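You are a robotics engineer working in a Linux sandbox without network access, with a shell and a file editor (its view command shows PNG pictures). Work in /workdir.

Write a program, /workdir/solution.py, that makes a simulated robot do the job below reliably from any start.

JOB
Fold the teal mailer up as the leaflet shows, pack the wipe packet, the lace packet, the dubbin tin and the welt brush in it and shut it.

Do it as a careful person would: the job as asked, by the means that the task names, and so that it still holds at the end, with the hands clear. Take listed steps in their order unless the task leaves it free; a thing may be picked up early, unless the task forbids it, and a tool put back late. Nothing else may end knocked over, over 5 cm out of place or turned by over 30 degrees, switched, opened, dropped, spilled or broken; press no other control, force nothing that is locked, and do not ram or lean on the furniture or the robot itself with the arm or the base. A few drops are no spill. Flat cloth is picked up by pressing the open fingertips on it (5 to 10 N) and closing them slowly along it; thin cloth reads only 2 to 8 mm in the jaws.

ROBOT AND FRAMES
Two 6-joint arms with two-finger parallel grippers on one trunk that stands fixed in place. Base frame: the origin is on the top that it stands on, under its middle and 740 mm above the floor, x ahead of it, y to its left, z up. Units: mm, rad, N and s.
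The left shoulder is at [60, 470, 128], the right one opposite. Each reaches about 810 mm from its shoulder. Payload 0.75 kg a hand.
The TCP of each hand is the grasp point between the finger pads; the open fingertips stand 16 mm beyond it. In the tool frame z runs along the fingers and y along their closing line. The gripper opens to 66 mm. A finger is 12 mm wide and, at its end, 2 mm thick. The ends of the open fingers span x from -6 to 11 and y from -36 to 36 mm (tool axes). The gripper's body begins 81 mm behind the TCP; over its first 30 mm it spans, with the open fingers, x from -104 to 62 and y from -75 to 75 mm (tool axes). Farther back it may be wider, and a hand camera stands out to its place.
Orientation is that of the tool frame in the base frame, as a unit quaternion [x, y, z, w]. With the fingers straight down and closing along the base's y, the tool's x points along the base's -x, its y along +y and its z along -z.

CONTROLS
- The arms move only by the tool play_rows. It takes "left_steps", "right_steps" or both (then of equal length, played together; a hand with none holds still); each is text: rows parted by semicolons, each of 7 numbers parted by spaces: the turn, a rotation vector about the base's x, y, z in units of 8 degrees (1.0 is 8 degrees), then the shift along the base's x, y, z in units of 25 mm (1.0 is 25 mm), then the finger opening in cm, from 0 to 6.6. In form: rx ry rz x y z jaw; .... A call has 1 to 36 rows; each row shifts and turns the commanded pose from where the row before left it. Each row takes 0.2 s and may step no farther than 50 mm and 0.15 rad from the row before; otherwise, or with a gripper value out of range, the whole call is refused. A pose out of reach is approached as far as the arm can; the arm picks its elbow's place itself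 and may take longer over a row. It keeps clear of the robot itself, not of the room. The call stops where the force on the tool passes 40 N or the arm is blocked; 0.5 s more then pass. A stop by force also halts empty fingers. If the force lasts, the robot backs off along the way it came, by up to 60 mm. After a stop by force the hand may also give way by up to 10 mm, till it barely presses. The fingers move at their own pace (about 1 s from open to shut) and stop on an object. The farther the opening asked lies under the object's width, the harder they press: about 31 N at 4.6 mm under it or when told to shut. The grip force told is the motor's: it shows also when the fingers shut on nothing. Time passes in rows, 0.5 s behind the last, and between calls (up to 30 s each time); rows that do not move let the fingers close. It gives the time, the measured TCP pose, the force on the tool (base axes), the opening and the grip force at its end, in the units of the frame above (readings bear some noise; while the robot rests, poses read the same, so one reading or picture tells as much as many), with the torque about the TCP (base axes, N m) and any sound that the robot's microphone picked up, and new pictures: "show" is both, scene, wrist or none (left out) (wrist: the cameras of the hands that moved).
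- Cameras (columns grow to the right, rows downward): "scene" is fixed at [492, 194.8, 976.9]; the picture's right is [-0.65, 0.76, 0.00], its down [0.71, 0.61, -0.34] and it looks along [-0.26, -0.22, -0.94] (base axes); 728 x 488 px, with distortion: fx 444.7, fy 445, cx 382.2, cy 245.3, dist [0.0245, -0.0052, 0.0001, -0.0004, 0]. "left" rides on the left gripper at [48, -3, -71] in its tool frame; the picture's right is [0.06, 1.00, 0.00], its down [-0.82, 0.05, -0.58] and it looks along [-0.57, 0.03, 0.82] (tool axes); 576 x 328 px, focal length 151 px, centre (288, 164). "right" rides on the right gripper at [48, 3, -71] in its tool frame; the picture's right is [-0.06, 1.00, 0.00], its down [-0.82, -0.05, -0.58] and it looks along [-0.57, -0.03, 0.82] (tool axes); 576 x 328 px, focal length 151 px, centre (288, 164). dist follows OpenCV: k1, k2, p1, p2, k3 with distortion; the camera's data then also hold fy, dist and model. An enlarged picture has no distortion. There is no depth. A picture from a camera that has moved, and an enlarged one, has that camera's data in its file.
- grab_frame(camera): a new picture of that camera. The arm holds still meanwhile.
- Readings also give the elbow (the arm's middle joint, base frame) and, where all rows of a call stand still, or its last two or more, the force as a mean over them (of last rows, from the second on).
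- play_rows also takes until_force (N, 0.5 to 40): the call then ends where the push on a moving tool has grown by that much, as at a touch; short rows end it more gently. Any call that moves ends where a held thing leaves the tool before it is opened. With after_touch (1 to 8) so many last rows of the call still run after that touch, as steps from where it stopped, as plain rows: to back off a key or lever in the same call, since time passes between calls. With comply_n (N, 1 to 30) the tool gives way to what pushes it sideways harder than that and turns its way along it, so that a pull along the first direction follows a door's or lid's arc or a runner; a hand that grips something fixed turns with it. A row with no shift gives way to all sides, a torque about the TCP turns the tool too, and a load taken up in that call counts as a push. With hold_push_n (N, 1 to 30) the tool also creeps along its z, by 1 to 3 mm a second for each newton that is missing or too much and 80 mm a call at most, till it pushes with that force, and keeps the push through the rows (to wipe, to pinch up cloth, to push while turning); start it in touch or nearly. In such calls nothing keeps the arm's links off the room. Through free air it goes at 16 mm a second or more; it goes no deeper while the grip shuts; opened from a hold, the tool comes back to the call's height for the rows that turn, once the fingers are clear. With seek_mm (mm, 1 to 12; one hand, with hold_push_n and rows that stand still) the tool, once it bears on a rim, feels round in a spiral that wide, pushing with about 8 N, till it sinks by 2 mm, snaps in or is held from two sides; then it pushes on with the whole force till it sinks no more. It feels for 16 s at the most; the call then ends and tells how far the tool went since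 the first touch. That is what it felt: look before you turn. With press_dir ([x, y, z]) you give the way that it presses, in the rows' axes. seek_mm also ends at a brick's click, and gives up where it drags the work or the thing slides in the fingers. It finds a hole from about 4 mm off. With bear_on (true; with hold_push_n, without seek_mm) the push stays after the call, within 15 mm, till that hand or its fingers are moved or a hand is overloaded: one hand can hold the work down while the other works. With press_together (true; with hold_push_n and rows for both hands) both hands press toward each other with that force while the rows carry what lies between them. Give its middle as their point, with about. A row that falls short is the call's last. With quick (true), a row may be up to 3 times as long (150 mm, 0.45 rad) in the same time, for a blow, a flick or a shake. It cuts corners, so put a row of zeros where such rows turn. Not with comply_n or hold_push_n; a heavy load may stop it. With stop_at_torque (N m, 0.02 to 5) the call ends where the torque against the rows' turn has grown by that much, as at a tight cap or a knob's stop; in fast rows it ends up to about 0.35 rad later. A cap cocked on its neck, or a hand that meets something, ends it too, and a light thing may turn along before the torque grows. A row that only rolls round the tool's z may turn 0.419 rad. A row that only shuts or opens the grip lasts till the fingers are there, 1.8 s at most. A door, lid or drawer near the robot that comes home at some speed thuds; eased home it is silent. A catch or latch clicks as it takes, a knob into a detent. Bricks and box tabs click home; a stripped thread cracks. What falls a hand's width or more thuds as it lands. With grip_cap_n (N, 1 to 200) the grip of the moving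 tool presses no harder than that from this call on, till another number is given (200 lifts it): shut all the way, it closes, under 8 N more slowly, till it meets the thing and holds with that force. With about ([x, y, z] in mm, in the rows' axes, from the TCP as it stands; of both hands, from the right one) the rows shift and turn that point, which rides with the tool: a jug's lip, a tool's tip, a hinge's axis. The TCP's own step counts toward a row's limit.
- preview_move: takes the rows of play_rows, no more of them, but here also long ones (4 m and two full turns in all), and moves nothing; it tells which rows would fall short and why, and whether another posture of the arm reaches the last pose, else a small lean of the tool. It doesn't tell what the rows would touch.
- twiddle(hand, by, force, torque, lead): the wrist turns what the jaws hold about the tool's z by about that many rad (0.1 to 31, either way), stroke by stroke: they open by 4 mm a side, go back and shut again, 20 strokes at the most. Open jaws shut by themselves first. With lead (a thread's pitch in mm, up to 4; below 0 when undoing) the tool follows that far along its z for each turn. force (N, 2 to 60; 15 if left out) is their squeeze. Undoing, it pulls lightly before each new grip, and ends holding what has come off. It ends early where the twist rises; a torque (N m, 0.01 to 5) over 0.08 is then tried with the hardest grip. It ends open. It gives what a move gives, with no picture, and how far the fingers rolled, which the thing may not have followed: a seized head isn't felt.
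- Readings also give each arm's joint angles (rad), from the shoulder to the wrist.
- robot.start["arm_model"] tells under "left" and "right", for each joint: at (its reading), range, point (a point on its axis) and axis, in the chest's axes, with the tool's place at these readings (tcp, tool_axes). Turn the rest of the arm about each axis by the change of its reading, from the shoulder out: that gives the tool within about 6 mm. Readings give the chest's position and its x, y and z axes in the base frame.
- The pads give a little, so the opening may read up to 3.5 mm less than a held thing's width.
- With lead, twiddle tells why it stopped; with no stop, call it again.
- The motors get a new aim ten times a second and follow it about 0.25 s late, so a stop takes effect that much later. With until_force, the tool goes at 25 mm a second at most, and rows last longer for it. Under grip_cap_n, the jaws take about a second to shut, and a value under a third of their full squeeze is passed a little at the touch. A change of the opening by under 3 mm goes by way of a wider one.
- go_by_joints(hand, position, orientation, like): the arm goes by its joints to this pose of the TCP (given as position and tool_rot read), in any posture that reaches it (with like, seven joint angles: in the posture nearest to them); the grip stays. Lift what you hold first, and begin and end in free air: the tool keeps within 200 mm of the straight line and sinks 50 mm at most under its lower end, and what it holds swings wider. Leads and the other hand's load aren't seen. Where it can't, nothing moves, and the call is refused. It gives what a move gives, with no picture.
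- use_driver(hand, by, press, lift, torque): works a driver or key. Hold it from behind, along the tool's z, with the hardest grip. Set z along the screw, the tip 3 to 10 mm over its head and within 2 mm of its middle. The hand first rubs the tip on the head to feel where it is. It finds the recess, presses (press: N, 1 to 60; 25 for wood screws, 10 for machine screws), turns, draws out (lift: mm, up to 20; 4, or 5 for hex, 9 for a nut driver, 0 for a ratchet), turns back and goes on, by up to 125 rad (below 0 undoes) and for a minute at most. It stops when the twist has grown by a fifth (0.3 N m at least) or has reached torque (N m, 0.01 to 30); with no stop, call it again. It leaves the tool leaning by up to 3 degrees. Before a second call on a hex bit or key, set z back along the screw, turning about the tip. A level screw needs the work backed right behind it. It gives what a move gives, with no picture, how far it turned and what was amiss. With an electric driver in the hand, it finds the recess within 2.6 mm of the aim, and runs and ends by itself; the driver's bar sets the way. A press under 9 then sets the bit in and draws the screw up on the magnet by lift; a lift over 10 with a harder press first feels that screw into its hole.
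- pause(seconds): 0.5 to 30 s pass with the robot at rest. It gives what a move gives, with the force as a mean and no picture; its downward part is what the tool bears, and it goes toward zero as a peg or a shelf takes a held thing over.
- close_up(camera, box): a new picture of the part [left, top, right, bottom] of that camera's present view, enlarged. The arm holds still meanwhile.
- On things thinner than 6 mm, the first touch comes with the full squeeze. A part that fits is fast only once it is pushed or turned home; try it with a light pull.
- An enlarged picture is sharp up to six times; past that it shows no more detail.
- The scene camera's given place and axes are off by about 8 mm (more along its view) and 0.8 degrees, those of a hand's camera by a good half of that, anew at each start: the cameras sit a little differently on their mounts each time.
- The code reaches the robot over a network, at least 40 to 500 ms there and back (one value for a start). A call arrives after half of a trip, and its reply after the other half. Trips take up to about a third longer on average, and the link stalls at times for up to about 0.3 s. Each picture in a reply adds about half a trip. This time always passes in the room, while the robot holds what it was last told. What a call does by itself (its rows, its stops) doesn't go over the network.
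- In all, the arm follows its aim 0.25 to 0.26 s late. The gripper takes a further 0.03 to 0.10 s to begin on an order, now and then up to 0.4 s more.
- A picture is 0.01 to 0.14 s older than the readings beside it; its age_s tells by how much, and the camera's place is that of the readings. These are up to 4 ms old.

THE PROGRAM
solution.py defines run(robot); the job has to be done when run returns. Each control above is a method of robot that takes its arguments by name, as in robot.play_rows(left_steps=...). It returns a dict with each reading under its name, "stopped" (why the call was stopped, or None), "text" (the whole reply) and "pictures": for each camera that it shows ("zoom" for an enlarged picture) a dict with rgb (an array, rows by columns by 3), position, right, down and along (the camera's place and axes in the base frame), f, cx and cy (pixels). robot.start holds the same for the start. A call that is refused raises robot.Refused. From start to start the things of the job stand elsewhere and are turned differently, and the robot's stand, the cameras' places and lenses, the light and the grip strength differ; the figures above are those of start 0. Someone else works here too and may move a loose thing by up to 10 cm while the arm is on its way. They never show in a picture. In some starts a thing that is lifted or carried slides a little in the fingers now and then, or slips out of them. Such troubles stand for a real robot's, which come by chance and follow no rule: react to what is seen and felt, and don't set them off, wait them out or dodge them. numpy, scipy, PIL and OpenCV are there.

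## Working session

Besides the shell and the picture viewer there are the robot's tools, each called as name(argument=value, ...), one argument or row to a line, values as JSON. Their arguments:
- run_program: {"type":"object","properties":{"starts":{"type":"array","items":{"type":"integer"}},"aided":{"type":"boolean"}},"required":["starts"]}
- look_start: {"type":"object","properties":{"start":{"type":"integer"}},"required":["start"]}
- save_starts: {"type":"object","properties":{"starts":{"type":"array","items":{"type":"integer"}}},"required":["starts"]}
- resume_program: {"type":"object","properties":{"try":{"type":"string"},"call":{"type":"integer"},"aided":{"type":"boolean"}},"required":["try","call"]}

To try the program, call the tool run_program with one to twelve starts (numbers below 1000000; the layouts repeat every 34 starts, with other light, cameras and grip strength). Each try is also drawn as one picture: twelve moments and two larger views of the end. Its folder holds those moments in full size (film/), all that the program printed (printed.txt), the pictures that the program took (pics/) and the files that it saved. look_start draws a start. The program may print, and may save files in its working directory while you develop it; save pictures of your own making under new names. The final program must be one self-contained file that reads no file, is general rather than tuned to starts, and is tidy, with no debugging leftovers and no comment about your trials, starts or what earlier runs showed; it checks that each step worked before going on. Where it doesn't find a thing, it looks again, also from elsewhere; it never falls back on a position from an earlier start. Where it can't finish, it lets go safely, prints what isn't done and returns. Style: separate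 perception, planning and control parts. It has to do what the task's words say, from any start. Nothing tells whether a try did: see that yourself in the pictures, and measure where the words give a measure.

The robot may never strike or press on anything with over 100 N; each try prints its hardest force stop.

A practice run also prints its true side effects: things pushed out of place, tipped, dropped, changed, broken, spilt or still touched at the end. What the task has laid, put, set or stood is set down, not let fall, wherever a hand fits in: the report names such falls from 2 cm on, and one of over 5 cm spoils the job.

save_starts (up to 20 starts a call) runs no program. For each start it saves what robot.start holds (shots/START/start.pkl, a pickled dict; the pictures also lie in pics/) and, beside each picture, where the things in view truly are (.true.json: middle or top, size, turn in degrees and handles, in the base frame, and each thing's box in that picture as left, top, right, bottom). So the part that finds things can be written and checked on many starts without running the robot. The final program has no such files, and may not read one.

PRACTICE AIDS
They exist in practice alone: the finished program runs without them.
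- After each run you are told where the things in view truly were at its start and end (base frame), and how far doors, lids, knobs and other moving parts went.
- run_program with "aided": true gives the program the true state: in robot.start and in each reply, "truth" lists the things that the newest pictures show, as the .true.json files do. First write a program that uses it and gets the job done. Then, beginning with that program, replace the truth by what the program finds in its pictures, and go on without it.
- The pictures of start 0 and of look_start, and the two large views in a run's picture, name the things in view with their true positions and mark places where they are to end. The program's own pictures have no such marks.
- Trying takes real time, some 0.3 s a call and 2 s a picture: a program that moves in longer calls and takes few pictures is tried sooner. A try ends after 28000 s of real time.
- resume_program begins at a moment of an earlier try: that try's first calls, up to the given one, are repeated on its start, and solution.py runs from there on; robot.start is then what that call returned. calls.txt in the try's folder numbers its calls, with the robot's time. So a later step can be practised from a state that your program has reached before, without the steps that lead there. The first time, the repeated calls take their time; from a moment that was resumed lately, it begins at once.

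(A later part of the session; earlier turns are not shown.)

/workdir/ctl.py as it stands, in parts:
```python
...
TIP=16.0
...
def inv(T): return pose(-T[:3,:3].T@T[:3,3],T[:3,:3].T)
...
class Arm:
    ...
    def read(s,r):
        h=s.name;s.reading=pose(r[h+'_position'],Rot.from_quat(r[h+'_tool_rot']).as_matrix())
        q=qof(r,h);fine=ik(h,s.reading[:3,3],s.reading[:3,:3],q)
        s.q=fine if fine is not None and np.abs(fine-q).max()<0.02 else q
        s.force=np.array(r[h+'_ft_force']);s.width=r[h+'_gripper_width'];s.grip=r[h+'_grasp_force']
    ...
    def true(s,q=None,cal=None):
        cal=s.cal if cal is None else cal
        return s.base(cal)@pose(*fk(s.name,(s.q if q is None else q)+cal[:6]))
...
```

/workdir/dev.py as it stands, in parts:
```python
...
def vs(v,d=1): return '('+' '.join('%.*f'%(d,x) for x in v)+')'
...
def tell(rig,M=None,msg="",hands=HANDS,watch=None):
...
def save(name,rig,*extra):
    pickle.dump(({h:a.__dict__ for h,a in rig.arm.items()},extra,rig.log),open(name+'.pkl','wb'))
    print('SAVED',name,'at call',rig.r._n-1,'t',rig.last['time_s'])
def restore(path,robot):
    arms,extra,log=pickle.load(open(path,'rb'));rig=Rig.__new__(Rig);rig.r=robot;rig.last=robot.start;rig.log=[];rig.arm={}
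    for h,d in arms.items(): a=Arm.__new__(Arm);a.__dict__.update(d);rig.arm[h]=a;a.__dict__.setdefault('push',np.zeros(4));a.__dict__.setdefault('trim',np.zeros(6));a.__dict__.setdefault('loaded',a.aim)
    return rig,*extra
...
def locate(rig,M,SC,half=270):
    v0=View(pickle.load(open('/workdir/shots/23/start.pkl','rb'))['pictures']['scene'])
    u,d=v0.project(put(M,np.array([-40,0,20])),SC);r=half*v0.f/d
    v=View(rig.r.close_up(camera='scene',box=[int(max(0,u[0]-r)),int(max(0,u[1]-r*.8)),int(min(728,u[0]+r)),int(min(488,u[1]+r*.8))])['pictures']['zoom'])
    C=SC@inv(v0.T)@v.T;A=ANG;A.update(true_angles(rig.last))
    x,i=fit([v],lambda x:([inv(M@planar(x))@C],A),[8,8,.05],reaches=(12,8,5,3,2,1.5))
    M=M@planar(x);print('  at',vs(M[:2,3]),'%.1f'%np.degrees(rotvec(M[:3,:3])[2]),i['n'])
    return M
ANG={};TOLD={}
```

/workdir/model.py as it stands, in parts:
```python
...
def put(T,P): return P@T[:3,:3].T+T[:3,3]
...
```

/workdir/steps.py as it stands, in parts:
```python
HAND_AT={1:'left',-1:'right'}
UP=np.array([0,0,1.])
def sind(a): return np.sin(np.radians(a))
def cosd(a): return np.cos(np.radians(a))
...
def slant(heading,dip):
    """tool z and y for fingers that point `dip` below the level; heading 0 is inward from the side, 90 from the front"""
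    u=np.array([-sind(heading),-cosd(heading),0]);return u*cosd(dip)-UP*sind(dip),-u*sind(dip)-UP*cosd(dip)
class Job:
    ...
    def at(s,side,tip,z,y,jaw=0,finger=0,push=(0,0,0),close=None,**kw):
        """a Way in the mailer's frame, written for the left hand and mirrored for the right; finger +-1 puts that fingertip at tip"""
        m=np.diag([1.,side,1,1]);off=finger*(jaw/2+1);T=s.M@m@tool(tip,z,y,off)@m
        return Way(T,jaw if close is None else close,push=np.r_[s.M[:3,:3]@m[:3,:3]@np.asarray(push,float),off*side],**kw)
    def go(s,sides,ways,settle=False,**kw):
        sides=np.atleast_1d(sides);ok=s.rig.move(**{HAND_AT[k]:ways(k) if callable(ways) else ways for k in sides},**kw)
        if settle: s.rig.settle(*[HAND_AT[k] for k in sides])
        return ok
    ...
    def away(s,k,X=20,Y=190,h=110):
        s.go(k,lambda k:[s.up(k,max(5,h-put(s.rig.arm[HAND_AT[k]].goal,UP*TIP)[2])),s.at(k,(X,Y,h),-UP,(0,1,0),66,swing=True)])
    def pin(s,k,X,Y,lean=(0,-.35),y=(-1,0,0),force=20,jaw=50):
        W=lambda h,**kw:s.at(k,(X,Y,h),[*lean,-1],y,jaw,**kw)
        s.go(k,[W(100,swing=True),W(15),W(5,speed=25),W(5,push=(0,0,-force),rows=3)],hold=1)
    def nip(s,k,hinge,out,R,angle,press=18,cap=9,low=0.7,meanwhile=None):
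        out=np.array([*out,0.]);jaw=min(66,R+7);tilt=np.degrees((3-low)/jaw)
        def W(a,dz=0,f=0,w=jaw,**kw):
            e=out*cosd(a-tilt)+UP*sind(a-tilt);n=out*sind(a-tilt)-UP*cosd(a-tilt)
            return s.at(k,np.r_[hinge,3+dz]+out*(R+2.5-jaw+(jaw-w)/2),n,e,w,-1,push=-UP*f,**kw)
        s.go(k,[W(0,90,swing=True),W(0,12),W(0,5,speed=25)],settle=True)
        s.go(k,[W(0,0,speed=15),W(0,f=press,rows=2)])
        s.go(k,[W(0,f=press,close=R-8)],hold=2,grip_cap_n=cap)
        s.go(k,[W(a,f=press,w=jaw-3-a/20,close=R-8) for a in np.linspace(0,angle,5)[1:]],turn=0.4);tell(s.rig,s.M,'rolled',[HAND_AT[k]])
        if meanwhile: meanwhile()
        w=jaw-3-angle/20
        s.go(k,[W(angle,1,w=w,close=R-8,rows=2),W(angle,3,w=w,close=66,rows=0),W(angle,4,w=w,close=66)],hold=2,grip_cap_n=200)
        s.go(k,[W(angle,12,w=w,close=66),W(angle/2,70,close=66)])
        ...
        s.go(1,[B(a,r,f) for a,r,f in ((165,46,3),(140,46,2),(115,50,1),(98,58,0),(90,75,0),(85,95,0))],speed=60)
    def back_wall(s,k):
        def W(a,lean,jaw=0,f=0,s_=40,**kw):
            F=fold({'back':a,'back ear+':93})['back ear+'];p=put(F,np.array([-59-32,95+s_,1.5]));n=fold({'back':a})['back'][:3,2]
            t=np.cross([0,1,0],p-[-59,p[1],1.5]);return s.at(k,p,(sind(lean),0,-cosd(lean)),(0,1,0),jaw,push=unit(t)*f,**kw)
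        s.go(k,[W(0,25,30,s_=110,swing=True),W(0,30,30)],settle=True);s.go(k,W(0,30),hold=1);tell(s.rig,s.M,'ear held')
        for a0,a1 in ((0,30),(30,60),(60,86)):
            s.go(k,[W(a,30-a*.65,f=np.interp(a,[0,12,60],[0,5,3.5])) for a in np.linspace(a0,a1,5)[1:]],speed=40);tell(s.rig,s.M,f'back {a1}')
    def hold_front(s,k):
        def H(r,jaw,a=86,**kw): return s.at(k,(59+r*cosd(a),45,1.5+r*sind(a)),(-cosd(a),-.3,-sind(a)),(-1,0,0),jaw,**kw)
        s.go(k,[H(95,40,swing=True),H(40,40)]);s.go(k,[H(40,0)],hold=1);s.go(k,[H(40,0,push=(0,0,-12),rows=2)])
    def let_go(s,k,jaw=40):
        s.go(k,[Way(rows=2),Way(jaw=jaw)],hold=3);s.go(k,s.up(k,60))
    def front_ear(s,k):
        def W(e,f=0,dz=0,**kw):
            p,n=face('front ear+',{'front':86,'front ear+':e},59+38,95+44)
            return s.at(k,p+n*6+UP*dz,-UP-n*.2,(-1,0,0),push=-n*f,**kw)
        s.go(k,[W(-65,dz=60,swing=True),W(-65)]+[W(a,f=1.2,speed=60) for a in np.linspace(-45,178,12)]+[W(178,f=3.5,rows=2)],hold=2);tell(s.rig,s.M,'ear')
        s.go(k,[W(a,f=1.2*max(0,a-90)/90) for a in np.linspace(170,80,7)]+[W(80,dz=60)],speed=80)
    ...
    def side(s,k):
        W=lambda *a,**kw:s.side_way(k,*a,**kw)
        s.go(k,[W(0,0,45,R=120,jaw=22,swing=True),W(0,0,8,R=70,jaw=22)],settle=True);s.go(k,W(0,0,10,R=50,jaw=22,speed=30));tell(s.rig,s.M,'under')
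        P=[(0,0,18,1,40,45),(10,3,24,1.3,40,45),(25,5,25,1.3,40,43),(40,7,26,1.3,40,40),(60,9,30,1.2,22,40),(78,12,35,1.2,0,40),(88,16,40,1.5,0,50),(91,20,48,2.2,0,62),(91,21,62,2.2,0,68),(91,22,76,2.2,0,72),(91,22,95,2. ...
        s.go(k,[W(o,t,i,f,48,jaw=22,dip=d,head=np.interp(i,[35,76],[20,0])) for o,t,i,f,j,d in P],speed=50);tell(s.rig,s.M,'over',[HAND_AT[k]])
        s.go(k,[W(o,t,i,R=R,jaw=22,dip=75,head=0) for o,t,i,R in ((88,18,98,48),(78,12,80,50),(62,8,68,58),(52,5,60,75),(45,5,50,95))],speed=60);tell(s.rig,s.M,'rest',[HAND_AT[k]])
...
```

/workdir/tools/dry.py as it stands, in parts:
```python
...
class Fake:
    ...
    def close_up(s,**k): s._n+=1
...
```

View /workdir/start0/pics/000_scene.png

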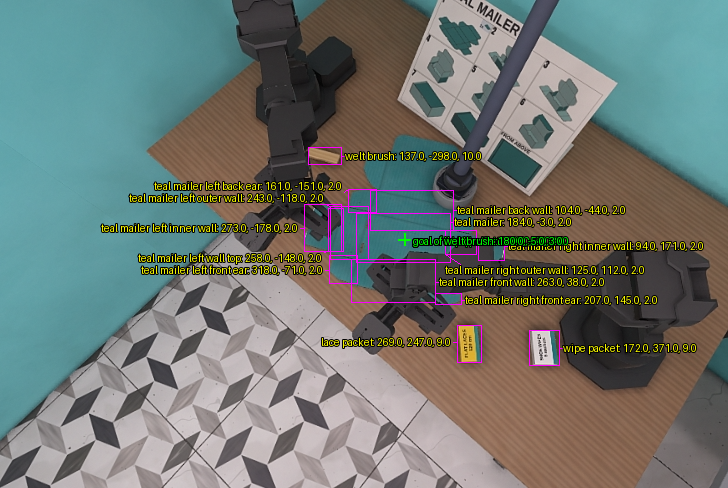

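```bash
cd /workdir && ls runs view tools; cat runs/028_start23/log.txt; cat tools/dry.py; cat runs/027_start23/log.txt
```

```text
runs:
003_start1
004_start30
005_start23
006_start4
007_start4
008_start23
009_start23
010_start23
011_start23
012_start23
013_start23
014_start23
015_start23
016_start2
016_start5
017_start23
018_start23
019_start23
020_start23
021_start23
022_start23
023_start23
024_start23
025_start23
026_start23
027_start23
028_start23

tools:
dry.py
fric.py
mont.py
rect.py
sag.py
stiff.py
stiff2.py
stiff3.py
t1.py
t2.py
t3.py
t4.py

view:
m.png
m2.png
obs.pkl
rect.png
  at (227.5 5.5) -1.8 401
rolled #10 l(-1 184 24) e(-0 -1 -0) F(-1 4 24) w59 | (228 7 2) 88 0 inner+=46 top+=4
  at (226.8 1.9) -2.2 409
rolled #22 l(-86 114 23) e(1 2 -1) F(-1 9 22) w52 | (227 5 2) 88 0 bear+=50 inner+=19 top+=-0
  at (226.4 -0.3) -2.2 425
rolled #34 r(-1 -185 25) e(-1 1 -1) F(-1 -6 24) w58 | (227 0 2) 88 0 inner-=48 top-=1
  at (226.5 0.5) -2.3 435
rolled #46 r(-87 -114 23) e(-1 -1 -1) F(-1 -12 24) w52 | (227 -1 2) 88 0 bear-=51 inner-=21 top-=-0
  at (226.7 1.3) -2.4 451
under #57 l(-89 133 16) e(1 -0 0) F(-1 2 1) w22 r(-26 -26 3) e(-1 -1 -2) F(1 7 24) w50 | (227 2 2) 88 0 bear+=22 bear-=22
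over #58 l(-92 46 11) e(-1 3 -3) F(1 2 13) w22 r(-26 -27 3) e(-1 -1 -2) F(1 7 23) w50 | (227 2 2) 88 0 bear+=172
bear #59 | (227 2 2) 88 0 bear+=93
  at (224.7 -4.3) -2.5 413
under #65 l(-26 27 3) e(-1 1 -2) F(2 -4 24) w50 r(-88 -133 15) e(1 0 0) F(-1 -3 2) w22 | (225 -3 2) 88 0 bear-=21
over #66 l(-26 27 3) e(-1 2 -2) F(2 -4 24) w50 r(-92 -47 11) e(-1 -3 -3) F(1 -0 9) w22 | (225 -3 2) 88 0 bear-=172
bear #67 | (225 -3 2) 88 0 bear-=93
  at (222.6 2.3) -2.4 389
SAVED a at call 69 t 199.1
rolled #82 r(88 -65 5) e(-2 -0 -0) F(2 5 15) w63 | (223 3 2) 88 0 front=6
under #83 l(110 53 31) e(6 3 -2) F(8 -5 -2) w66 r(83 -65 5) e(-7 0 -1) F(-2 1 16) w53 | (221 2 2) 89 0 front=0
off #85 l(104 51 31) e(0 -0 -2) F(4 -3 -1) w66 r(90 -65 72) e(0 0 -1) F(1 1 -2) w66 | (216 0 2) 90 0 
45 #87 l(75 42 72) e(-12 -9 2) F(6 -3 -2) w66 r(-17 -22 10) e(-2 -2 5) F(1 3 38) w48 | (216 1 2) 90 0 
168 #89 l(2 42 15) e(-5 2 -7) F(1 -1 2) w22 r(-17 -22 10) e(-2 -2 5) F(1 3 37) w48 | (215 1 2) 90 0 
press #90 l(2 44 10) e(-5 4 -8) F(2 -0 16) w21 r(-17 -22 10) e(-2 -2 5) F(2 3 37) w48 | (215 1 2) 90 0 
front #91 | (215 1 2) 90 0 
  at (211.3 -7.9) -1.1 372
ear #98 l(72 58 42) e(19 7 2) F(-1 4 -0) w0 r(58 -58 24) e(-4 -12 -17) F(-1 0 1) w0 | (212 -7 2) 89 0 
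ear #101 | (212 -7 2) 89 0 
  at (211.2 -7.8) -1.1 372
ear #108 l(57 56 23) e(-5 10 -18) F(0 0 1) w0 r(71 -58 43) e(18 -6 3) F(-2 -2 2) w0 | (212 -7 2) 89 0 
ear #111 | (212 -7 2) 89 0 
  at (211.2 -7.8) -1.1 370
SAVED b at call 113 t 327.3
under #120 l(2 208 15) e(-0 -0 0) F(-2 2 1) w21 r(-12 -38 3) e(-2 -2 -2) F(1 4 24) w50 | (212 -7 2) 89 0 
over #121 l(8 52 36) e(3 3 -2) F(0 -1 2) w22 | (212 -7 2) 89 0 inner+=128 outer+=68 top+=9
rest #122 l(6 121 146) e(1 -1 -1) F(2 -4 0) w22 | (212 -7 2) 89 0 inner+=67 outer+=49 top+=1
  at (209.9 -13.0) -1.3 377
SAVED c at call 124 t 361.4
"""dry run: a kinematic stand-in for the robot, reports reach and clearances"""
import sys,pickle; sys.path.insert(0,'/workdir')
import numpy as np
from scipy.spatial import cKDTree
def box(x,y,z,st=6):
    g=np.stack(np.meshgrid(*[np.linspace(a,b,max(2,int((b-a)/st)+1)) for a,b in (x,y,z)],indexing='ij'),-1)
    m=np.ones(g.shape[:3],bool);m[1:-1,1:-1,1:-1]=False;return g[m]
BODY=np.r_[box((-22,22),(-76,76),(-103,-73)),box((40,60),(-9,9),(-95,-75)),box((-110,-60),(-24,24),(-140,-95)),box((-60,50),(-20,20),(-130,-90)),box((-25,25),(-32,32),(-200,-103))]
def fingers(j):
    P=[]
    for z in np.arange(16,-74,-4.):
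        f=min(1,(16-z)/71);o=min(26,1.5+(16-z)*24/61);i=max(0,-z*7/60)
        for s in (1,-1):
            P+=[(x,s*(j/2+y),z) for x in np.linspace(-4-23*f,7+23*f,5) for y in (i,o)]+[(x,s*(j/2+(i+o)/2),z) for x in (-4-23*f,7+23*f)]
    return np.array(P)
def seg_dist(poly,xy):
    a,b=poly[:,None],np.roll(poly,-1,0)[:,None];d=b-a;t=np.clip(((xy-a)*d).sum(-1)/(d*d).sum(-1),0,1)
    return np.linalg.norm(xy-a-t[...,None]*d,axis=-1).min(0)
def clear(g,P,ang,names):
    F=g['fold'](ang);out={}
    for n in names:
        L=g['put'](g['inv'](F[n]),P);o=g['PANELS'][n]['outline'];d=np.where(g['inside'](o,L[:,:2]),0,seg_dist(o,L[:,:2]))
        out[n]=np.hypot(d,np.maximum(0,np.abs(L[:,2]-1.5)-1.5)).min()
    return out
class Fake:
    def __init__(s,g,arms):
        s.g=g;s._n=1;s.t=0;s.T={h:d['cmd'].copy() for h,d in arms.items()};s.q={h:d['q'] for h,d in arms.items()};s.j={h:d['jaw'] for h,d in arms.items()};s.rig=None;s.start=s.reply();s.trace=[]
    def reply(s):
        from scipy.spatial.transform import Rotation as Rot
        r=dict(time_s=s.t,stopped=None,text='',pictures={})
        for h,T in s.T.items():
            q=s.q[h] if s.rig is None else s.rig.arm[h].aim;p,R=s.g['fk'](h,q)
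            r.update({h+'_position':p,h+'_tool_rot':Rot.from_matrix(R).as_quat(),h+'_joint angles':np.insert(q,2,0),h+'_ft_force':[0,0,0],h+'_torque':[0,0,0],h+'_gripper_width':round(s.j[h],1),h+'_grasp_force':0})
        return r
    def close_up(s,**k): s._n+=1
    def grab_frame(s,**k): s._n+=1
    def pause(s,seconds): s._n+=1;s.t+=seconds;return s.reply()
    def play_rows(s,show=None,**kw):
        from scipy.spatial.transform import Rotation as Rot
        s._n+=1;rows={h:np.array([r.split() for r in kw[h+'_steps'].split(';')],float) for h in s.T if h+'_steps' in kw}
        for k in range(len(next(iter(rows.values())))):
            for h,R in rows.items():
                r=R[k];assert np.linalg.norm(r[:3])*8<8.59 and np.linalg.norm(r[3:6])<=2,('row too long',r)
                s.T[h][:3,:3]=Rot.from_rotvec(np.radians(r[:3]*8)).as_matrix()@s.T[h][:3,:3];s.T[h][:3,3]+=r[3:6]*25;s.j[h]=r[6]*10
                s.q[h]=s.g['ik'](h,s.T[h][:3,3],s.T[h][:3,:3],s.q[h])
            s.t+=.2
        while any(s.aims.values()): s.trace.append(tuple({h:v[i] for h,v in d.items()} for d in [{h:s.aims[h].pop(0) if s.aims[h] else (s.rig.arm[h].aim,s.rig.arm[h].jaw) for h in s.T}] for i in (0,1)))
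        s.t+=.8;return s.reply()
def main(path):
    g={};exec(open('/workdir/solution.py').read(),g)
    fake=Fake(g,pickle.load(open(path,'rb'))[0]);last=[None]
    def tell(rig,M=None,msg='',hands=None,watch=None):
        if not fake.trace: return
        gap=1e3;low={h:1e3 for h in fake.T};mast=1e3;w={};Q={h:[] for h in fake.T}
        for q,j in fake.trace:
            P={};B={}
            for h in q:
                T=rig.arm[h].true(q[h]);B[h]=g['put'](T,BODY);Fi=fingers(j[h]);P[h]=np.r_[B[h],g['put'](T,Fi)];Q[h].append(q[h])
                low[h]=min(low[h],B[h][:,2].min(),g['put'](T,Fi[Fi[:,2]<-30])[:,2].min());mast=min(mast,np.hypot(*P[h][:,:2].T).min())
                if watch:
                    for n,d in clear(g,g['put'](g['inv'](M),P[h]),*watch).items(): w[h[0]+':'+n]=min(w.get(h[0]+':'+n,1e3),d)
            gap=min(gap,cKDTree(P['left']).query(P['right'][::2])[0].min())
        print(f"{msg} t={fake.t:.0f} gap {gap:.0f} low {low['left']:.0f} {low['right']:.0f} mast {mast:.0f}",*[f"{h[0]} q4<{np.max(Q[h],0)[4]:.1f} q3,5={Q[h][-1][3]:.1f},{Q[h][-1][5]:.1f}" for h in Q],{k:round(v) for k,v in w.items() if v<15} or '')
        fake.trace=[]
    fake.aims={h:[] for h in fake.T};row=g['Arm'].row;rest=g['restore']
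    def row2(a,q,*r): fake.aims[a.name].append((q,r[1]));return row(a,q,*r)
    def rest2(*a): out=rest(*a);fake.rig=out[0];return out
    g['Arm'].row=row2;g['restore']=rest2
    g['tell']=tell;g['locate']=lambda rig,M,*a,**k:M;g['save']=lambda *a:None;g['DRY']=True
    g['run'].inner(fake)
if __name__=='__main__': main(sys.argv[1])
  at (227.5 5.5) -1.8 401
rolled #10 l(-2 184 25) e(-2 -2 -0) F(-2 5 25) w59 | (228 8 2) 88 0 inner+=46 top+=4
  at (226.9 2.2) -2.0 408
rolled #19 l(-87 114 23) e(-0 1 -2) F(-0 9 24) w52 | (227 6 2) 88 0 bear+=50 inner+=20 top+=-0
  at (226.7 2.8) -1.8 419
rolled #31 r(-1 -185 25) e(-0 1 -1) F(-1 -6 24) w58 | (227 2 2) 88 0 inner-=48 top-=2
  at (225.9 3.6) -1.7 420
rolled #43 r(-87 -114 23) e(-1 -1 -1) F(0 -12 24) w52 | (226 2 2) 89 0 bear-=51 inner-=20 top-=-0
  at (226.4 4.1) -2.1 443
under #54 l(-88 135 11) e(1 -1 -2) F(-0 2 2) w22 r(-26 -26 3) e(-1 -1 -2) F(1 6 22) w50 | (227 4 2) 88 0 bear+=18 bear-=22
over #55 l(-92 46 11) e(-1 2 -3) F(-0 3 14) w22 r(-26 -26 3) e(-1 -1 -2) F(2 7 24) w50 | (227 4 2) 88 0 bear+=172
bear #56 | (227 4 2) 88 0 bear+=81
  at (224.7 -1.9) -2.2 446
  !! stopped in row 4 (left hand): the force on the tool passed its limit at 40 N (the readings are from after the stop); the commanded pose is now the measured one []
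under #65 l(-25 28 3) e(0 0 0) F(-0 3 5) w50 r(-91 -151 9) e(0 0 0) F(0 3 -1) w22 | (225 1 2) 87 0 
over #66 l(-24 28 4) e(1 -0 0) F(-0 1 1) w50 r(-91 -46 11) e(-0 -3 -3) F(0 1 2) w22 | (226 14 2) 83 0 bear-=30
bear #67 | (226 14 2) 83 0 
  at (225.7 13.2) -6.8 420
SAVED a at call 69 t 199.1
rolled #82 r(88 -67 5) e(-2 -2 -0) F(2 2 15) w62 | (226 14 2) 83 0 front=6
under #83 l(106 51 33) e(2 0 0) F(8 -5 -5) w66 r(88 -66 5) e(-2 -1 -0) F(1 4 16) w62 | (224 13 2) 84 0 
off #85 l(104 51 34) e(1 -0 1) F(7 -3 -3) w66 r(92 -64 72) e(2 1 -2) F(1 0 -2) w65 | (220 13 3) 84 1 front=2
45 #87 l(86 49 72) e(-1 -1 2) F(9 -3 -5) w66 r(-16 -20 10) e(-1 -1 5) F(2 5 31) w48 | (219 13 2) 85 0 front=46
168 #89 l(12 44 38) e(4 4 16) F(2 1 23) w20 r(-16 -21 10) e(-1 -1 4) F(2 5 32) w48 | (219 13 2) 85 0 front=144 fear+=-17 fear-=-17
press #90 l(5 44 26) e(-2 4 8) F(5 -4 22) w20 r(-16 -21 10) e(-1 -1 4) F(2 5 31) w48 | (219 13 2) 85 0 front=161 fear+=-74 fear-=-76
front #91 | (219 13 2) 85 0 front=86 fear+=-37 fear-=-38
  at (214.7 4.7) -6.1 361
ear #98 l(55 48 48) e(2 -2 8) F(-5 2 2) w0 r(64 -45 45) e(2 -0 4) F(2 4 16) w3 | (216 4 2) 84 0 fear+=172
ear #101 | (216 4 2) 85 0 fear+=84
  at (215.3 3.4) -5.4 369
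ear #108 l(62 43 48) e(0 -1 7) F(4 -3 16) w2 r(53 -48 47) e(-0 3 7) F(-5 -4 1) w0 | (215 5 2) 85 0 fear-=172
ear #111 | (215 5 2) 85 0 fear-=95
  at (214.6 3.6) -5.3 358
SAVED b at call 113 t 327.3
under #120 l(3 209 12) e(1 0 -1) F(-2 2 0) w22 r(-1 -53 3) e(-1 -3 -2) F(0 4 20) w50 | (215 4 2) 85 0 fear-=68 inner+=18
over #121 l(7 47 36) e(3 -1 -1) F(2 -6 1) w22 | (215 4 2) 85 0 fear+=89 fear-=70 inner+=120 outer+=86 top+=16
rest #122 l(6 137 93) e(1 -5 -2) F(3 -3 1) w22 | (215 4 2) 85 0 inner+=50 outer+=33 top+=5
  at (213.4 -1.3) -5.7 374
SAVED c at call 124 t 361.1
```

```bash
cd /workdir && python3 - <<'E'
s=open('steps.py').read()
a=s.index("    def nip(");b=s.index("    def back_wall(")
s=s[:a]+'''    def nip(s,ks,hinge,out,R,angle,press=18,cap=9,low=0.7,flip=1,lean=0):
        out=np.array([*out,0.]);jaw=min(66,R+7);tilt=np.degrees((3-low)/jaw)
        def W(k,a,dz=0,f=0,w=jaw,**kw):
            e=out*cosd(a-tilt)+UP*sind(a-tilt);n=out*sind(a-tilt)-UP*cosd(a-tilt)
            return s.at(k,np.r_[hinge,3+dz]+out*(R+2.5-jaw+(jaw-w)/2),n-[0,lean,0],e*flip,w,-flip,push=-UP*f,**kw)
        s.go(ks,lambda k:[W(k,0,90,swing=True),W(k,0,12),W(k,0,5,speed=25)],settle=True)
        s.go(ks,lambda k:[W(k,0,0,speed=15),W(k,0,f=press,rows=2)])
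        s.go(ks,lambda k:[W(k,0,f=press,close=R-8)],hold=2,grip_cap_n=cap)
        s.go(ks,lambda k:[W(k,a,f=press,w=jaw-3-a/20,close=R-8) for a in np.linspace(0,angle,5)[1:]],turn=0.4);tell(s.rig,s.M,'rolled',[HAND_AT[k] for k in np.atleast_1d(ks)])
        w=jaw-3-angle/20
        s.go(ks,lambda k:[W(k,angle,1,w=w,close=R-8,rows=2),W(k,angle,3,w=w,close=66,rows=0),W(k,angle,4,w=w,close=66)],hold=2,grip_cap_n=200)
        s.go(ks,lambda k:[W(k,angle,12,w=w,close=66),W(k,angle/2,70,close=66)])
    def front(s):
        def S(X,h,Y=60,dip=28,f=(0,0,0),jaw=66,**k): return s.at(1,(X,Y,h),*slant(55,dip),jaw,1,push=f,**k)
        def A(a,r=54,f=0,**k): return S(59+r*cosd(a)+2.5*sind(a),1.5+r*sind(a)-2.5*cosd(a),f=(-f*sind(a),0,f*cosd(a)),**k)
        def B(a,r=46,f=0,**k): return A(a,r,f,Y=45,dip=np.interp(a,[60,160],[42,48]),jaw=22,**k)
        s.pin(-1,-20,22,(.35,-.2),(0,1,0),14)
        s.go(1,[B(40,110,swing=True),B(8,70)],settle=True);s.go(1,B(9,50,speed=30));tell(s.rig,s.M,'under')
        s.go(1,[B(a,np.interp(a,[20,50],[50,46]),np.interp(a,[20,60,135,150],[3.5,3.5,3.5,6])) for a in np.linspace(20,168,16)],speed=40);tell(s.rig,s.M,'168')
        s.go(1,[B(172,46,14,rows=2)],speed=40,hold=2);tell(s.rig,s.M,'press')
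        s.go(1,[B(a,r,f) for a,r,f in ((165,46,3),(140,46,2),(115,50,1),(98,58,0),(90,75,0),(85,95,0))],speed=60)
'''+s[b:]
open('steps.py','w').write(s)
E
cat > e.py <<'E'
@quiet
def run(robot):
    rig,M,SC=restore('/workdir/runs/028_start23/a.pkl',robot);J=Job(rig,M)
    def loc(): ANG.update(TOLD);J.M=locate(rig,J.M,SC)
    tell(rig,J.M,'start',[]);loc()
    J.nip([1,-1],(59,62),(1,0),60.7,48,flip=-1,lean=0.1);J.away([1,-1],Y=230);tell(rig,J.M,'nip',[])
    loc();J.front();tell(rig,J.M,'front',[]);J.away([1,-1],Y=230)
    for k in (1,-1):
        loc();J.hold_front(-k);J.front_ear(k);J.let_go(-k);tell(rig,J.M,'ear',[]);J.away([1,-1],Y=230)
    loc();save('b',rig,J.M,SC)
    J.pin(-1,-10,36,(0,-.3));J.side(1);J.away([1,-1],Y=250,h=160);loc();save('c',rig,J.M,SC)
E
./mk runs/028_start23/a.pkl
```

```text
Traceback (most recent call last):
  File "/workdir/tools/dry.py", line 71, in <module>
    if __name__=='__main__': main(sys.argv[1])
                             ~~~~^^^^^^^^^^^^^
  File "/workdir/tools/dry.py", line 70, in main
    g['run'].inner(fake)
    ~~~~~~~~~~~~~~^^^^^^
  File "<string>", line 486, in run
  File "<string>", line 371, in nip
  File "<string>", line 353, in go
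  File "<string>", line 256, in move
  File "<string>", line 222, in path
  File "<string>", line 215, in reach
Stuck: the right hand cannot reach [302. -65.  30.] [ 1.2  0.4  1.8 -0.5  0.8  3. ]
```

```bash
cd /workdir && sed -i 's/np.r_\[hinge,3+dz\]+out/np.r_[hinge,3+dz+lean*6]+out/' steps.py && sed -i 's/J.nip(\[1,-1\],(59,62),(1,0),60.7,48,flip=-1,lean=0.1)/J.nip([1,-1],(59,82),(1,0),60.7,48,lean=0.33)/' e.py && ./mk runs/028_start23/a.pkl
```

```text
rolled t=11 gap 27 low 21 21 mast 156 l q4<1.2 q3,5=-1.6,0.8 r q4<1.2 q3,5=-1.5,0.8 
nip t=18 gap 27 low 19 19 mast 156 l q4<1.2 q3,5=-0.1,0.8 r q4<1.2 q3,5=-0.0,1.0 
under t=28 gap 100 low 19 34 mast 108 l q4<1.7 q3,5=0.7,-0.5 r q4<1.2 q3,5=-0.5,1.7 
168 t=34 gap 34 low 24 34 mast 108 l q4<1.5 q3,5=0.7,-0.5 r q4<0.8 q3,5=-0.5,1.7 
press t=36 gap 34 low 33 34 mast 108 l q4<1.2 q3,5=0.7,-0.5 r q4<0.8 q3,5=-0.5,1.7 
front t=39 gap 35 low 39 34 mast 108 l q4<1.5 q3,5=0.7,-0.4 r q4<0.8 q3,5=-0.5,1.7 
ear t=59 gap 20 low 78 60 mast 108 l q4<1.6 q3,5=-0.3,2.8 r q4<1.2 q3,5=0.2,2.4 
ear t=65 gap 26 low 83 79 mast 172 l q4<1.1 q3,5=0.1,2.5 r q4<1.0 q3,5=0.2,2.5 
ear t=85 gap 19 low 79 78 mast 164 l q4<1.2 q3,5=0.2,2.3 r q4<1.6 q3,5=-0.2,2.9 
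ear t=91 gap 25 low 79 83 mast 164 l q4<1.1 q3,5=0.2,2.4 r q4<1.0 q3,5=0.1,2.6 
under t=105 gap 88 low 24 45 mast 139 l q4<1.2 q3,5=1.1,-0.8 r q4<1.2 q3,5=0.1,2.7 
over t=113 gap 13 low 31 45 mast 139 l q4<1.0 q3,5=0.1,1.0 r q4<0.7 q3,5=0.1,2.7 
rest t=116 gap 19 low 86 45 mast 139 l q4<1.1 q3,5=0.1,0.9 r q4<0.7 q3,5=0.1,2.7 
```

resume_program(
  try="028_start23",
  call=78,
  aided=true,
)

```text
start 23: the program ran to its end; ended at 357 s after 56 calls; force stops 0; side effects: none; picture: runs/029_start23/film.png
truly, at the start (base frame, mm): teal mailer middle [228.0, 7.0, 2.0], turned 88.0 degrees; wipe packet middle [173.0, 325.0, 9.0], turned 32.0 degrees; teal mailer inside top [224.0, 7.0, 3.0], turned 88.0 degrees; lace packet middle [69.0, 249.0, 9.0], turned -11.0 degrees; dubbin tin middle [171.0, -372.0, 9.0], turned -29.0 degrees; welt brush middle [247.0, -301.0, 10.0], turned 85.0 degrees; teal mailer left front ear middle [313.0, -117.0, 2.0], turned to -0.0 degrees (shut 90.0, open 0.0); teal mailer right front ear middle [320.0, 125.0, 2.0], turned to -0.0 degrees (shut 90.0, open 0.0); teal mailer left inner wall middle [222.0, -190.0, 2.0], turned to 0.0 degrees (shut 90.0, open 0.0); teal mailer front wall middle [317.0, 4.0, 2.0], turned to 0.0 degrees (shut 90.0, open 0.0); teal mailer left wall top middle [223.0, -156.0, 2.0], turned to 0.0 degrees (shut 90.0, open 0.0); teal mailer left outer wall middle [224.0, -122.0, 2.0], turned to -0.0 degrees (shut 90.0, open 0.0); teal mailer right outer wall middle [232.0, 135.0, 2.0], turned to -0.0 degrees (shut 90.0, open 0.0); teal mailer right wall top middle [233.0, 169.0, 2.0], turned to 0.0 degrees (shut 90.0, open 0.0); teal mailer right inner wall middle [234.0,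 203.0, 2.0], turned to 0.0 degrees (shut 90.0, open 0.0); teal mailer right back ear middle [143.0, 130.0, 2.0], turned to 0.0 degrees (shut 90.0, open 0.0)
truly, at the end (base frame, mm): teal mailer middle [221.0, -4.0, 2.0], turned 88.0 degrees; wipe packet middle [173.0, 325.0, 9.0], turned 32.0 degrees; teal mailer inside top [217.0, -4.0, 3.0], turned 88.0 degrees; lace packet middle [69.0, 249.0, 9.0], turned -11.0 degrees; dubbin tin middle [171.0, -372.0, 9.0], turned -29.0 degrees; welt brush middle [247.0, -301.0, 10.0], turned 85.0 degrees; teal mailer right inner wall middle [226.0, 127.0, 79.0], turned to 66.3 degrees (shut 90.0, open 0.0); teal mailer right wall top middle [226.0, 138.0, 49.0], turned to 1.3 degrees (shut 90.0, open 0.0); teal mailer left inner wall middle [212.0, -198.0, 12.0], turned to 20.6 degrees (shut 90.0, open 0.0); teal mailer left wall top middle [214.0, -167.0, 2.0], turned to -0.1 degrees (shut 90.0, open 0.0); teal mailer right outer wall middle [225.0, 115.0, 24.0], turned to 47.2 degrees (shut 90.0, open 0.0); teal mailer left outer wall middle [215.0, -133.0, 2.0], turned to 0.1 degrees (shut 90.0, open 0.0); teal mailer left front ear middle [303.0, -129.0, 4.0], turned to 0.1 degrees (shut 90.0, open 0.0); teal mailer right front ear middle [314.0, 113.0, 4.0], turned to 0.0 degrees (shut 90.0, open 0.0); teal mailer left back ear middle [128.0, -95.0, 28.0], turned to 91.4 degrees (shut 90.0, open 0.0); teal mailer right back ear middle [136.0, 93.0, 28.0], turned to 92.6 degrees (shut 90.0, open 0.0)
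truly, parts that move: teal mailer left front ear turns from 90 (shut) to 0 (open) degrees: -0 at the start, -0 to 0.1 on the way, 0.1 at the end; teal mailer right front ear turns from 90 (shut) to 0 (open) degrees: -0 at the start, -0 to -0 on the way, 0 at the end; teal mailer left inner wall turns from 90 (shut) to 0 (open) degrees: 0 at the start, 0 to 47.5 on the way, 20.6 at the end; teal mailer front wall turns from 90 (shut) to 0 (open) degrees: 0 at the start, 0 to 4.6 on the way, 4.1 at the end; teal mailer left wall top turns from 90 (shut) to 0 (open) degrees: 0 at the start, -0.9 to 0.6 on the way, -0.1 at the end; teal mailer left outer wall turns from 90 (shut) to 0 (open) degrees: -0 at the start, -0.1 to 0.3 on the way, 0.1 at the end; teal mailer right outer wall turns from 90 (shut) to 0 (open) degrees: -0 at the start, -0.2 to 69.9 on the way, 47.2 at the end; teal mailer right wall top turns from 90 (shut) to 0 (open) degrees: 0 at the start, -0.1 to 9.7 on the way, 1.3 at the end
```

```bash
cd /workdir && ./lg
```

```text
runs/029_start23
start #0 | (223 4 2) 88 0 bear+=93 bear-=92 inner+=19 inner-=21
  at (222.9 3.2) -2.2 393
rolled #9 l(76 82 25) e(-4 0 -2) F(3 -2 20) w55 r(73 -82 24) e(-7 0 -4) F(-5 -6 23) w51 | (224 4 2) 88 0 front=4
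nip #12 | (224 4 2) 88 0 
  at (223.2 3.4) -2.0 395
under #20 l(102 40 16) e(0 -1 0) F(6 -4 -2) w22 r(-21 -22 10) e(-1 0 5) F(2 -0 27) w49 | (224 4 2) 88 0 
168 #21 l(3 43 17) e(-4 3 -4) F(0 0 1) w22 r(-21 -22 10) e(-1 0 5) F(1 1 28) w49 | (224 4 2) 88 0 
press #22 l(2 45 10) e(-4 5 -8) F(2 0 14) w21 r(-21 -22 10) e(-1 0 5) F(1 1 27) w49 | (224 4 2) 88 0 
front #23 | (224 4 2) 88 0 
  at (221.3 -0.6) -2.4 384
ear #30 l(71 58 43) e(18 7 3) F(-2 4 0) w0 r(57 -56 23) e(-5 -10 -19) F(0 0 1) w0 | (222 0 2) 88 0 
ear #33 | (222 0 2) 88 0 
  at (221.4 -0.6) -2.4 388
ear #40 l(56 56 23) e(-5 10 -18) F(0 1 1) w0 r(73 -56 42) e(20 -5 2) F(-1 -2 0) w0 | (222 0 2) 88 0 
ear #43 | (222 0 2) 88 0 
  at (221.4 -0.6) -2.4 387
SAVED b at call 45 t 321.5
under #52 l(2 208 15) e(0 0 -0) F(-2 3 2) w22 r(-11 -39 3) e(-1 -3 -2) F(1 4 24) w50 | (222 0 2) 88 0 
over #53 l(7 51 38) e(2 3 0) F(0 -0 3) w22 | (222 0 2) 88 0 inner+=127 outer+=70 top+=10
rest #54 l(6 121 147) e(1 0 -0) F(2 -4 0) w22 | (222 0 2) 88 0 inner+=66 outer+=48 top+=1
  at (220.2 -5.0) -2.6 379
SAVED c at call 56 t 355.6
```

```bash
cd /workdir && cat > e.py <<'E'
def nip2(s,ks,hinge,R,angles,press,cap,low,lean,pic=False):
    out=np.array([1,0,0.]);jaw=66;tilt=np.degrees((3-low)/jaw)
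    def W(k,a,dz=0,f=0,w=jaw,**kw):
        e=out*cosd(a-tilt)+UP*sind(a-tilt);n=out*sind(a-tilt)-UP*cosd(a-tilt)
        return s.at(k,np.r_[hinge,3+dz+lean*6]+out*(R+2.5-jaw+(jaw-w)/2),n-[0,lean,0],e,w,-1,push=-UP*f,**kw)
    def T(m):
        tell(s.rig,s.M,m,[HAND_AT[k] for k in ks])
        print('     ',*[ '%s A%s B%s g%.1f'%(k,*[vs(put(inv(s.M)@a.true(),np.array([0,f*a.width/2,TIP]))[::2]) for f in (-k,k)],a.grip) for k in ks for a in [s.rig.arm[HAND_AT[k]]]])
    s.go(ks,lambda k:[W(k,0,90,swing=True),W(k,0,12),W(k,0,5,speed=25)],settle=True)
    s.go(ks,lambda k:[W(k,0,0,speed=15),W(k,0,f=press,rows=2)]);T('down')
    s.go(ks,lambda k:[W(k,0,f=press,close=R-8)],hold=2,grip_cap_n=cap);T('shut')
    if pic:
        for k in ks: s.rig.r.close_up(camera=HAND_AT[k],box=[188,100,388,214])
    for a in angles: s.go(ks,lambda k:[W(k,a,f=press,w=jaw-3-a/20,close=R-8)],turn=0.4);T(f'a{a}')
    w=jaw-3-a/20
    s.go(ks,lambda k:[W(k,a,1,w=w,close=R-8,rows=2),W(k,a,3,w=w,close=66,rows=0),W(k,a,4,w=w,close=66)],hold=2,grip_cap_n=200)
    s.go(ks,lambda k:[W(k,a,12,w=w,close=66),W(k,a/2,70,close=66)])
@quiet
def run(robot):
    rig,M,SC=restore('/workdir/runs/028_start23/a.pkl',robot);J=Job(rig,M)
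    def loc(): ANG.update(TOLD);J.M=locate(rig,J.M,SC)
    tell(rig,J.M,'start',[]);loc()
    nip2(J,[1,-1],(59,82),60.7,(4,8,12,18),18,9,.7,.33,True);J.away([1,-1],Y=230);loc()
    nip2(J,[1,-1],(59,82),60.7,(4,8,12,18,30),25,10,0,.33);J.away([1,-1],Y=230);loc()
E
./mk runs/028_start23/a.pkl | tail -1
```

```text
      1 A(63.2 7.5) B(110.0 31.7) g0.0 -1 A(63.2 7.5) B(110.0 31.7) g0.0
```

resume_program(
  try="028_start23",
  call=78,
  aided=true,
)

```text
start 23: the program ran to its end; ended at 271 s after 34 calls; force stops 0; side effects: none; picture: runs/030_start23/film.png
truly, at the start (base frame, mm): teal mailer middle [228.0, 7.0, 2.0], turned 88.0 degrees; wipe packet middle [173.0, 325.0, 9.0], turned 32.0 degrees; teal mailer inside top [224.0, 7.0, 3.0], turned 88.0 degrees; lace packet middle [69.0, 249.0, 9.0], turned -11.0 degrees; dubbin tin middle [171.0, -372.0, 9.0], turned -29.0 degrees; welt brush middle [247.0, -301.0, 10.0], turned 85.0 degrees; teal mailer left front ear middle [313.0, -117.0, 2.0], turned to -0.0 degrees (shut 90.0, open 0.0); teal mailer right front ear middle [320.0, 125.0, 2.0], turned to -0.0 degrees (shut 90.0, open 0.0); teal mailer left inner wall middle [222.0, -190.0, 2.0], turned to 0.0 degrees (shut 90.0, open 0.0); teal mailer front wall middle [317.0, 4.0, 2.0], turned to 0.0 degrees (shut 90.0, open 0.0); teal mailer left wall top middle [223.0, -156.0, 2.0], turned to 0.0 degrees (shut 90.0, open 0.0); teal mailer left outer wall middle [224.0, -122.0, 2.0], turned to -0.0 degrees (shut 90.0, open 0.0); teal mailer right outer wall middle [232.0, 135.0, 2.0], turned to -0.0 degrees (shut 90.0, open 0.0); teal mailer right wall top middle [233.0, 169.0, 2.0], turned to 0.0 degrees (shut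 90.0, open 0.0); teal mailer right inner wall middle [234.0, 203.0, 2.0], turned to 0.0 degrees (shut 90.0, open 0.0); teal mailer right back ear middle [143.0, 130.0, 2.0], turned to 0.0 degrees (shut 90.0, open 0.0)
truly, at the end (base frame, mm): teal mailer middle [221.0, 3.0, 2.0], turned 89.0 degrees; wipe packet middle [173.0, 325.0, 9.0], turned 32.0 degrees; teal mailer inside top [217.0, 3.0, 3.0], turned 89.0 degrees; lace packet middle [69.0, 249.0, 9.0], turned -11.0 degrees; dubbin tin middle [171.0, -372.0, 9.0], turned -29.0 degrees; welt brush middle [247.0, -301.0, 10.0], turned 85.0 degrees; teal mailer right inner wall middle [225.0, 198.0, 12.0], turned to 18.9 degrees (shut 90.0, open 0.0); teal mailer left inner wall middle [216.0, -191.0, 12.0], turned to 20.5 degrees (shut 90.0, open 0.0); teal mailer right wall top middle [225.0, 166.0, 2.0], turned to -0.1 degrees (shut 90.0, open 0.0); teal mailer left wall top middle [217.0, -160.0, 2.0], turned to -0.1 degrees (shut 90.0, open 0.0); teal mailer left outer wall middle [218.0, -126.0, 2.0], turned to 0.2 degrees (shut 90.0, open 0.0); teal mailer right outer wall middle [224.0, 132.0, 2.0], turned to 0.6 degrees (shut 90.0, open 0.0); teal mailer right front ear middle [311.0, 122.0, 7.0], turned to -0.1 degrees (shut 90.0, open 0.0); teal mailer left front ear middle [305.0, -120.0, 7.0], turned to 0.1 degrees (shut 90.0, open 0.0); teal mailer left back ear middle [130.0, -89.0, 28.0], turned to 91.3 degrees (shut 90.0, open 0.0); teal mailer right back ear middle [135.0, 99.0, 28.0], turned to 92.5 degrees (shut 90.0, open 0.0)
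truly, parts that move: teal mailer left front ear turns from 90 (shut) to 0 (open) degrees: -0 at the start, -0 to 0.1 on the way, 0.1 at the end; teal mailer right front ear turns from 90 (shut) to 0 (open) degrees: -0 at the start, -0.1 to -0 on the way, -0.1 at the end; teal mailer left inner wall turns from 90 (shut) to 0 (open) degrees: 0 at the start, 0 to 20.6 on the way, 20.5 at the end; teal mailer front wall turns from 90 (shut) to 0 (open) degrees: 0 at the start, 0 to 31 on the way, 11.7 at the end; teal mailer left wall top turns from 90 (shut) to 0 (open) degrees: 0 at the start, -0.1 to 0 on the way, -0.1 at the end; teal mailer left outer wall turns from 90 (shut) to 0 (open) degrees: -0 at the start, -0 to 0.2 on the way, 0.2 at the end; teal mailer right outer wall turns from 90 (shut) to 0 (open) degrees: -0 at the start, -0 to 0.6 on the way, 0.6 at the end; teal mailer right wall top turns from 90 (shut) to 0 (open) degrees: 0 at the start, -0.1 to 0 on the way, -0.1 at the end
```

```bash
cd /workdir && ./lg; ls runs/030*/pics | tail
```

```text
runs/030_start23
start #0 | (223 4 2) 88 0 bear+=93 bear-=92 inner+=19 inner-=21
  at (222.9 3.2) -2.2 395
down #7 l(91 85 4) e(1 3 0) F(1 -4 18) w66 r(91 -82 4) e(1 -0 0) F(2 5 20) w65 | (223 4 2) 88 0 
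      1 A(58.0 5.0) B(123.6 2.8) g0.0 -1 A(58.5 5.1) B(123.9 3.0) g0.1
shut #8 l(89 85 4) e(-1 3 0) F(0 -2 21) w62 r(89 -82 4) e(-1 0 0) F(-0 4 24) w61 | (223 4 2) 88 0 
      1 A(58.1 5.1) B(120.4 2.8) g7.3 -1 A(58.8 4.9) B(119.9 2.9) g7.2
a4 #11 l(89 85 6) e(-1 3 0) F(2 -4 14) w61 r(89 -82 7) e(-1 -0 0) F(1 4 16) w60 | (223 4 2) 88 0 front=5
      1 A(58.7 5.2) B(119.9 7.7) g8.1 -1 A(59.2 5.3) B(119.5 7.7) g8.5
a8 #12 l(90 85 9) e(0 3 0) F(4 -6 12) w58 r(89 -82 8) e(-1 -0 0) F(3 5 15) w60 | (223 4 2) 88 0 front=8
      1 A(61.2 5.3) B(119.2 11.8) g7.3 -1 A(58.9 5.2) B(119.0 11.7) g7.8
a12 #13 l(90 85 11) e(-0 3 0) F(4 -5 11) w58 r(89 -82 11) e(-1 -0 0) F(3 6 15) w60 | (223 4 2) 88 0 front=12
      1 A(61.1 5.6) B(118.3 16.0) g8.0 -1 A(59.4 5.4) B(118.2 15.8) g8.6
a18 #14 l(89 85 14) e(-0 3 -0) F(5 -6 11) w58 r(88 -82 14) e(-1 -0 -0) F(4 6 13) w60 | (223 4 2) 88 0 front=18
      1 A(60.7 5.7) B(116.6 21.6) g7.6 -1 A(58.8 5.4) B(116.5 21.9) g7.1
  at (222.2 2.4) -1.8 317
down #24 l(90 83 4) e(-0 1 0) F(3 -6 34) w66 r(91 -83 4) e(1 -1 1) F(3 7 31) w66 | (223 3 2) 88 0 front=2
      1 A(57.2 5.0) B(122.9 2.7) g0.0 -1 A(58.4 4.9) B(124.1 2.9) g0.1
shut #25 l(89 83 4) e(-1 1 0) F(2 -5 33) w62 r(89 -83 4) e(-1 -1 1) F(-0 6 29) w61 | (223 3 2) 88 0 
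      1 A(57.7 4.7) B(120.0 2.5) g8.6 -1 A(58.7 4.9) B(120.0 3.0) g8.4
a4 #26 l(88 83 6) e(-2 1 1) F(4 -9 20) w63 r(89 -83 6) e(-1 -1 0) F(4 10 16) w61 | (223 3 2) 88 0 front=6
      1 A(57.0 5.3) B(119.8 7.2) g8.3 -1 A(58.3 5.0) B(119.5 7.3) g7.9
a8 #27 l(88 83 8) e(-2 1 0) F(3 -8 21) w62 r(89 -84 8) e(-2 -2 0) F(6 9 17) w61 | (223 3 2) 88 0 front=10
      1 A(57.3 5.2) B(119.1 11.6) g7.8 -1 A(58.6 5.1) B(118.8 11.7) g8.8
a12 #28 l(88 83 11) e(-2 1 1) F(3 -7 21) w62 r(88 -84 11) e(-2 -2 0) F(5 10 15) w60 | (222 3 2) 88 0 front=15
      1 A(57.1 5.5) B(118.1 16.0) g8.0 -1 A(58.7 5.3) B(117.7 16.0) g8.2
a18 #29 l(87 83 14) e(-2 1 0) F(4 -7 22) w62 r(88 -84 14) e(-1 -2 0) F(6 10 16) w58 | (222 3 2) 88 0 front=20
      1 A(56.7 5.6) B(116.5 22.0) g8.3 -1 A(59.6 5.7) B(115.6 21.9) g7.9
a30 #30 l(85 84 20) e(-1 2 -0) F(6 -8 17) w58 r(85 -84 19) e(-2 -2 -0) F(5 8 18) w58 | (222 3 2) 88 0 front=31
      1 A(60.0 6.2) B(111.0 32.8) g8.4 -1 A(59.1 6.0) B(110.6 32.7) g8.1
  at (220.3 2.4) -1.6 299
107_zoom.json
107_zoom.png
116_zoom.json
116_zoom.png
117_zoom.json
117_zoom.png
127_zoom.json
127_zoom.png
145_zoom.json
145_zoom.png
```

```bash
cd /workdir && python3 - <<'E'
s=open('steps.py').read()
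s=s.replace("""        s.go(ks,lambda k:[W(k,a,f=press,w=jaw-3-a/20,close=R-8) for a in np.linspace(0,angle,5)[1:]],turn=0.4);tell""","""        s.go(ks,lambda k:[W(k,3,f=press+7,w=jaw-3,close=R-8,rows=2)])
        s.go(ks,lambda k:[W(k,a,f=press+7,w=jaw-3-a/20,close=R-8) for a in np.linspace(3,angle,5)[1:]],turn=0.3);tell""")
open('steps.py','w').write(s)
E
cat >> dev.py <<'E'
def need(name,lo,hi=999):
    if not globals().get('DRY'): assert lo<=TOLD.get(name,0)<=hi,(name,TOLD.get(name,0))
E
cat > e.py <<'E'
@quiet
def run(robot):
    rig,M,SC=restore('/workdir/runs/028_start23/a.pkl',robot);J=Job(rig,M)
    def loc(): ANG.update(TOLD);J.M=locate(rig,J.M,SC)
    tell(rig,J.M,'start',[]);loc()
    J.nip([1,-1],(59,82),(1,0),60.7,45,press=20,cap=10,low=0,lean=0.33);J.away([1,-1],Y=230);tell(rig,J.M,'nip',[]);need('front',12)
    loc();J.front();tell(rig,J.M,'front',[]);J.away([1,-1],Y=230);need('front',75)
    for k in (1,-1):
        loc();J.hold_front(-k);J.front_ear(k);J.let_go(-k);tell(rig,J.M,'ear',[]);J.away([1,-1],Y=230)
    loc();save('b',rig,J.M,SC)
    J.pin(-1,-10,36,(0,-.3),force=15);J.side(1);J.away([1,-1],Y=250,h=160);loc();save('c',rig,J.M,SC)
E
./mk runs/028_start23/a.pkl | tail -1
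```

```text
rest t=118 gap 19 low 86 45 mast 139 l q4<1.1 q3,5=0.1,0.9 r q4<0.7 q3,5=0.1,2.7 
```

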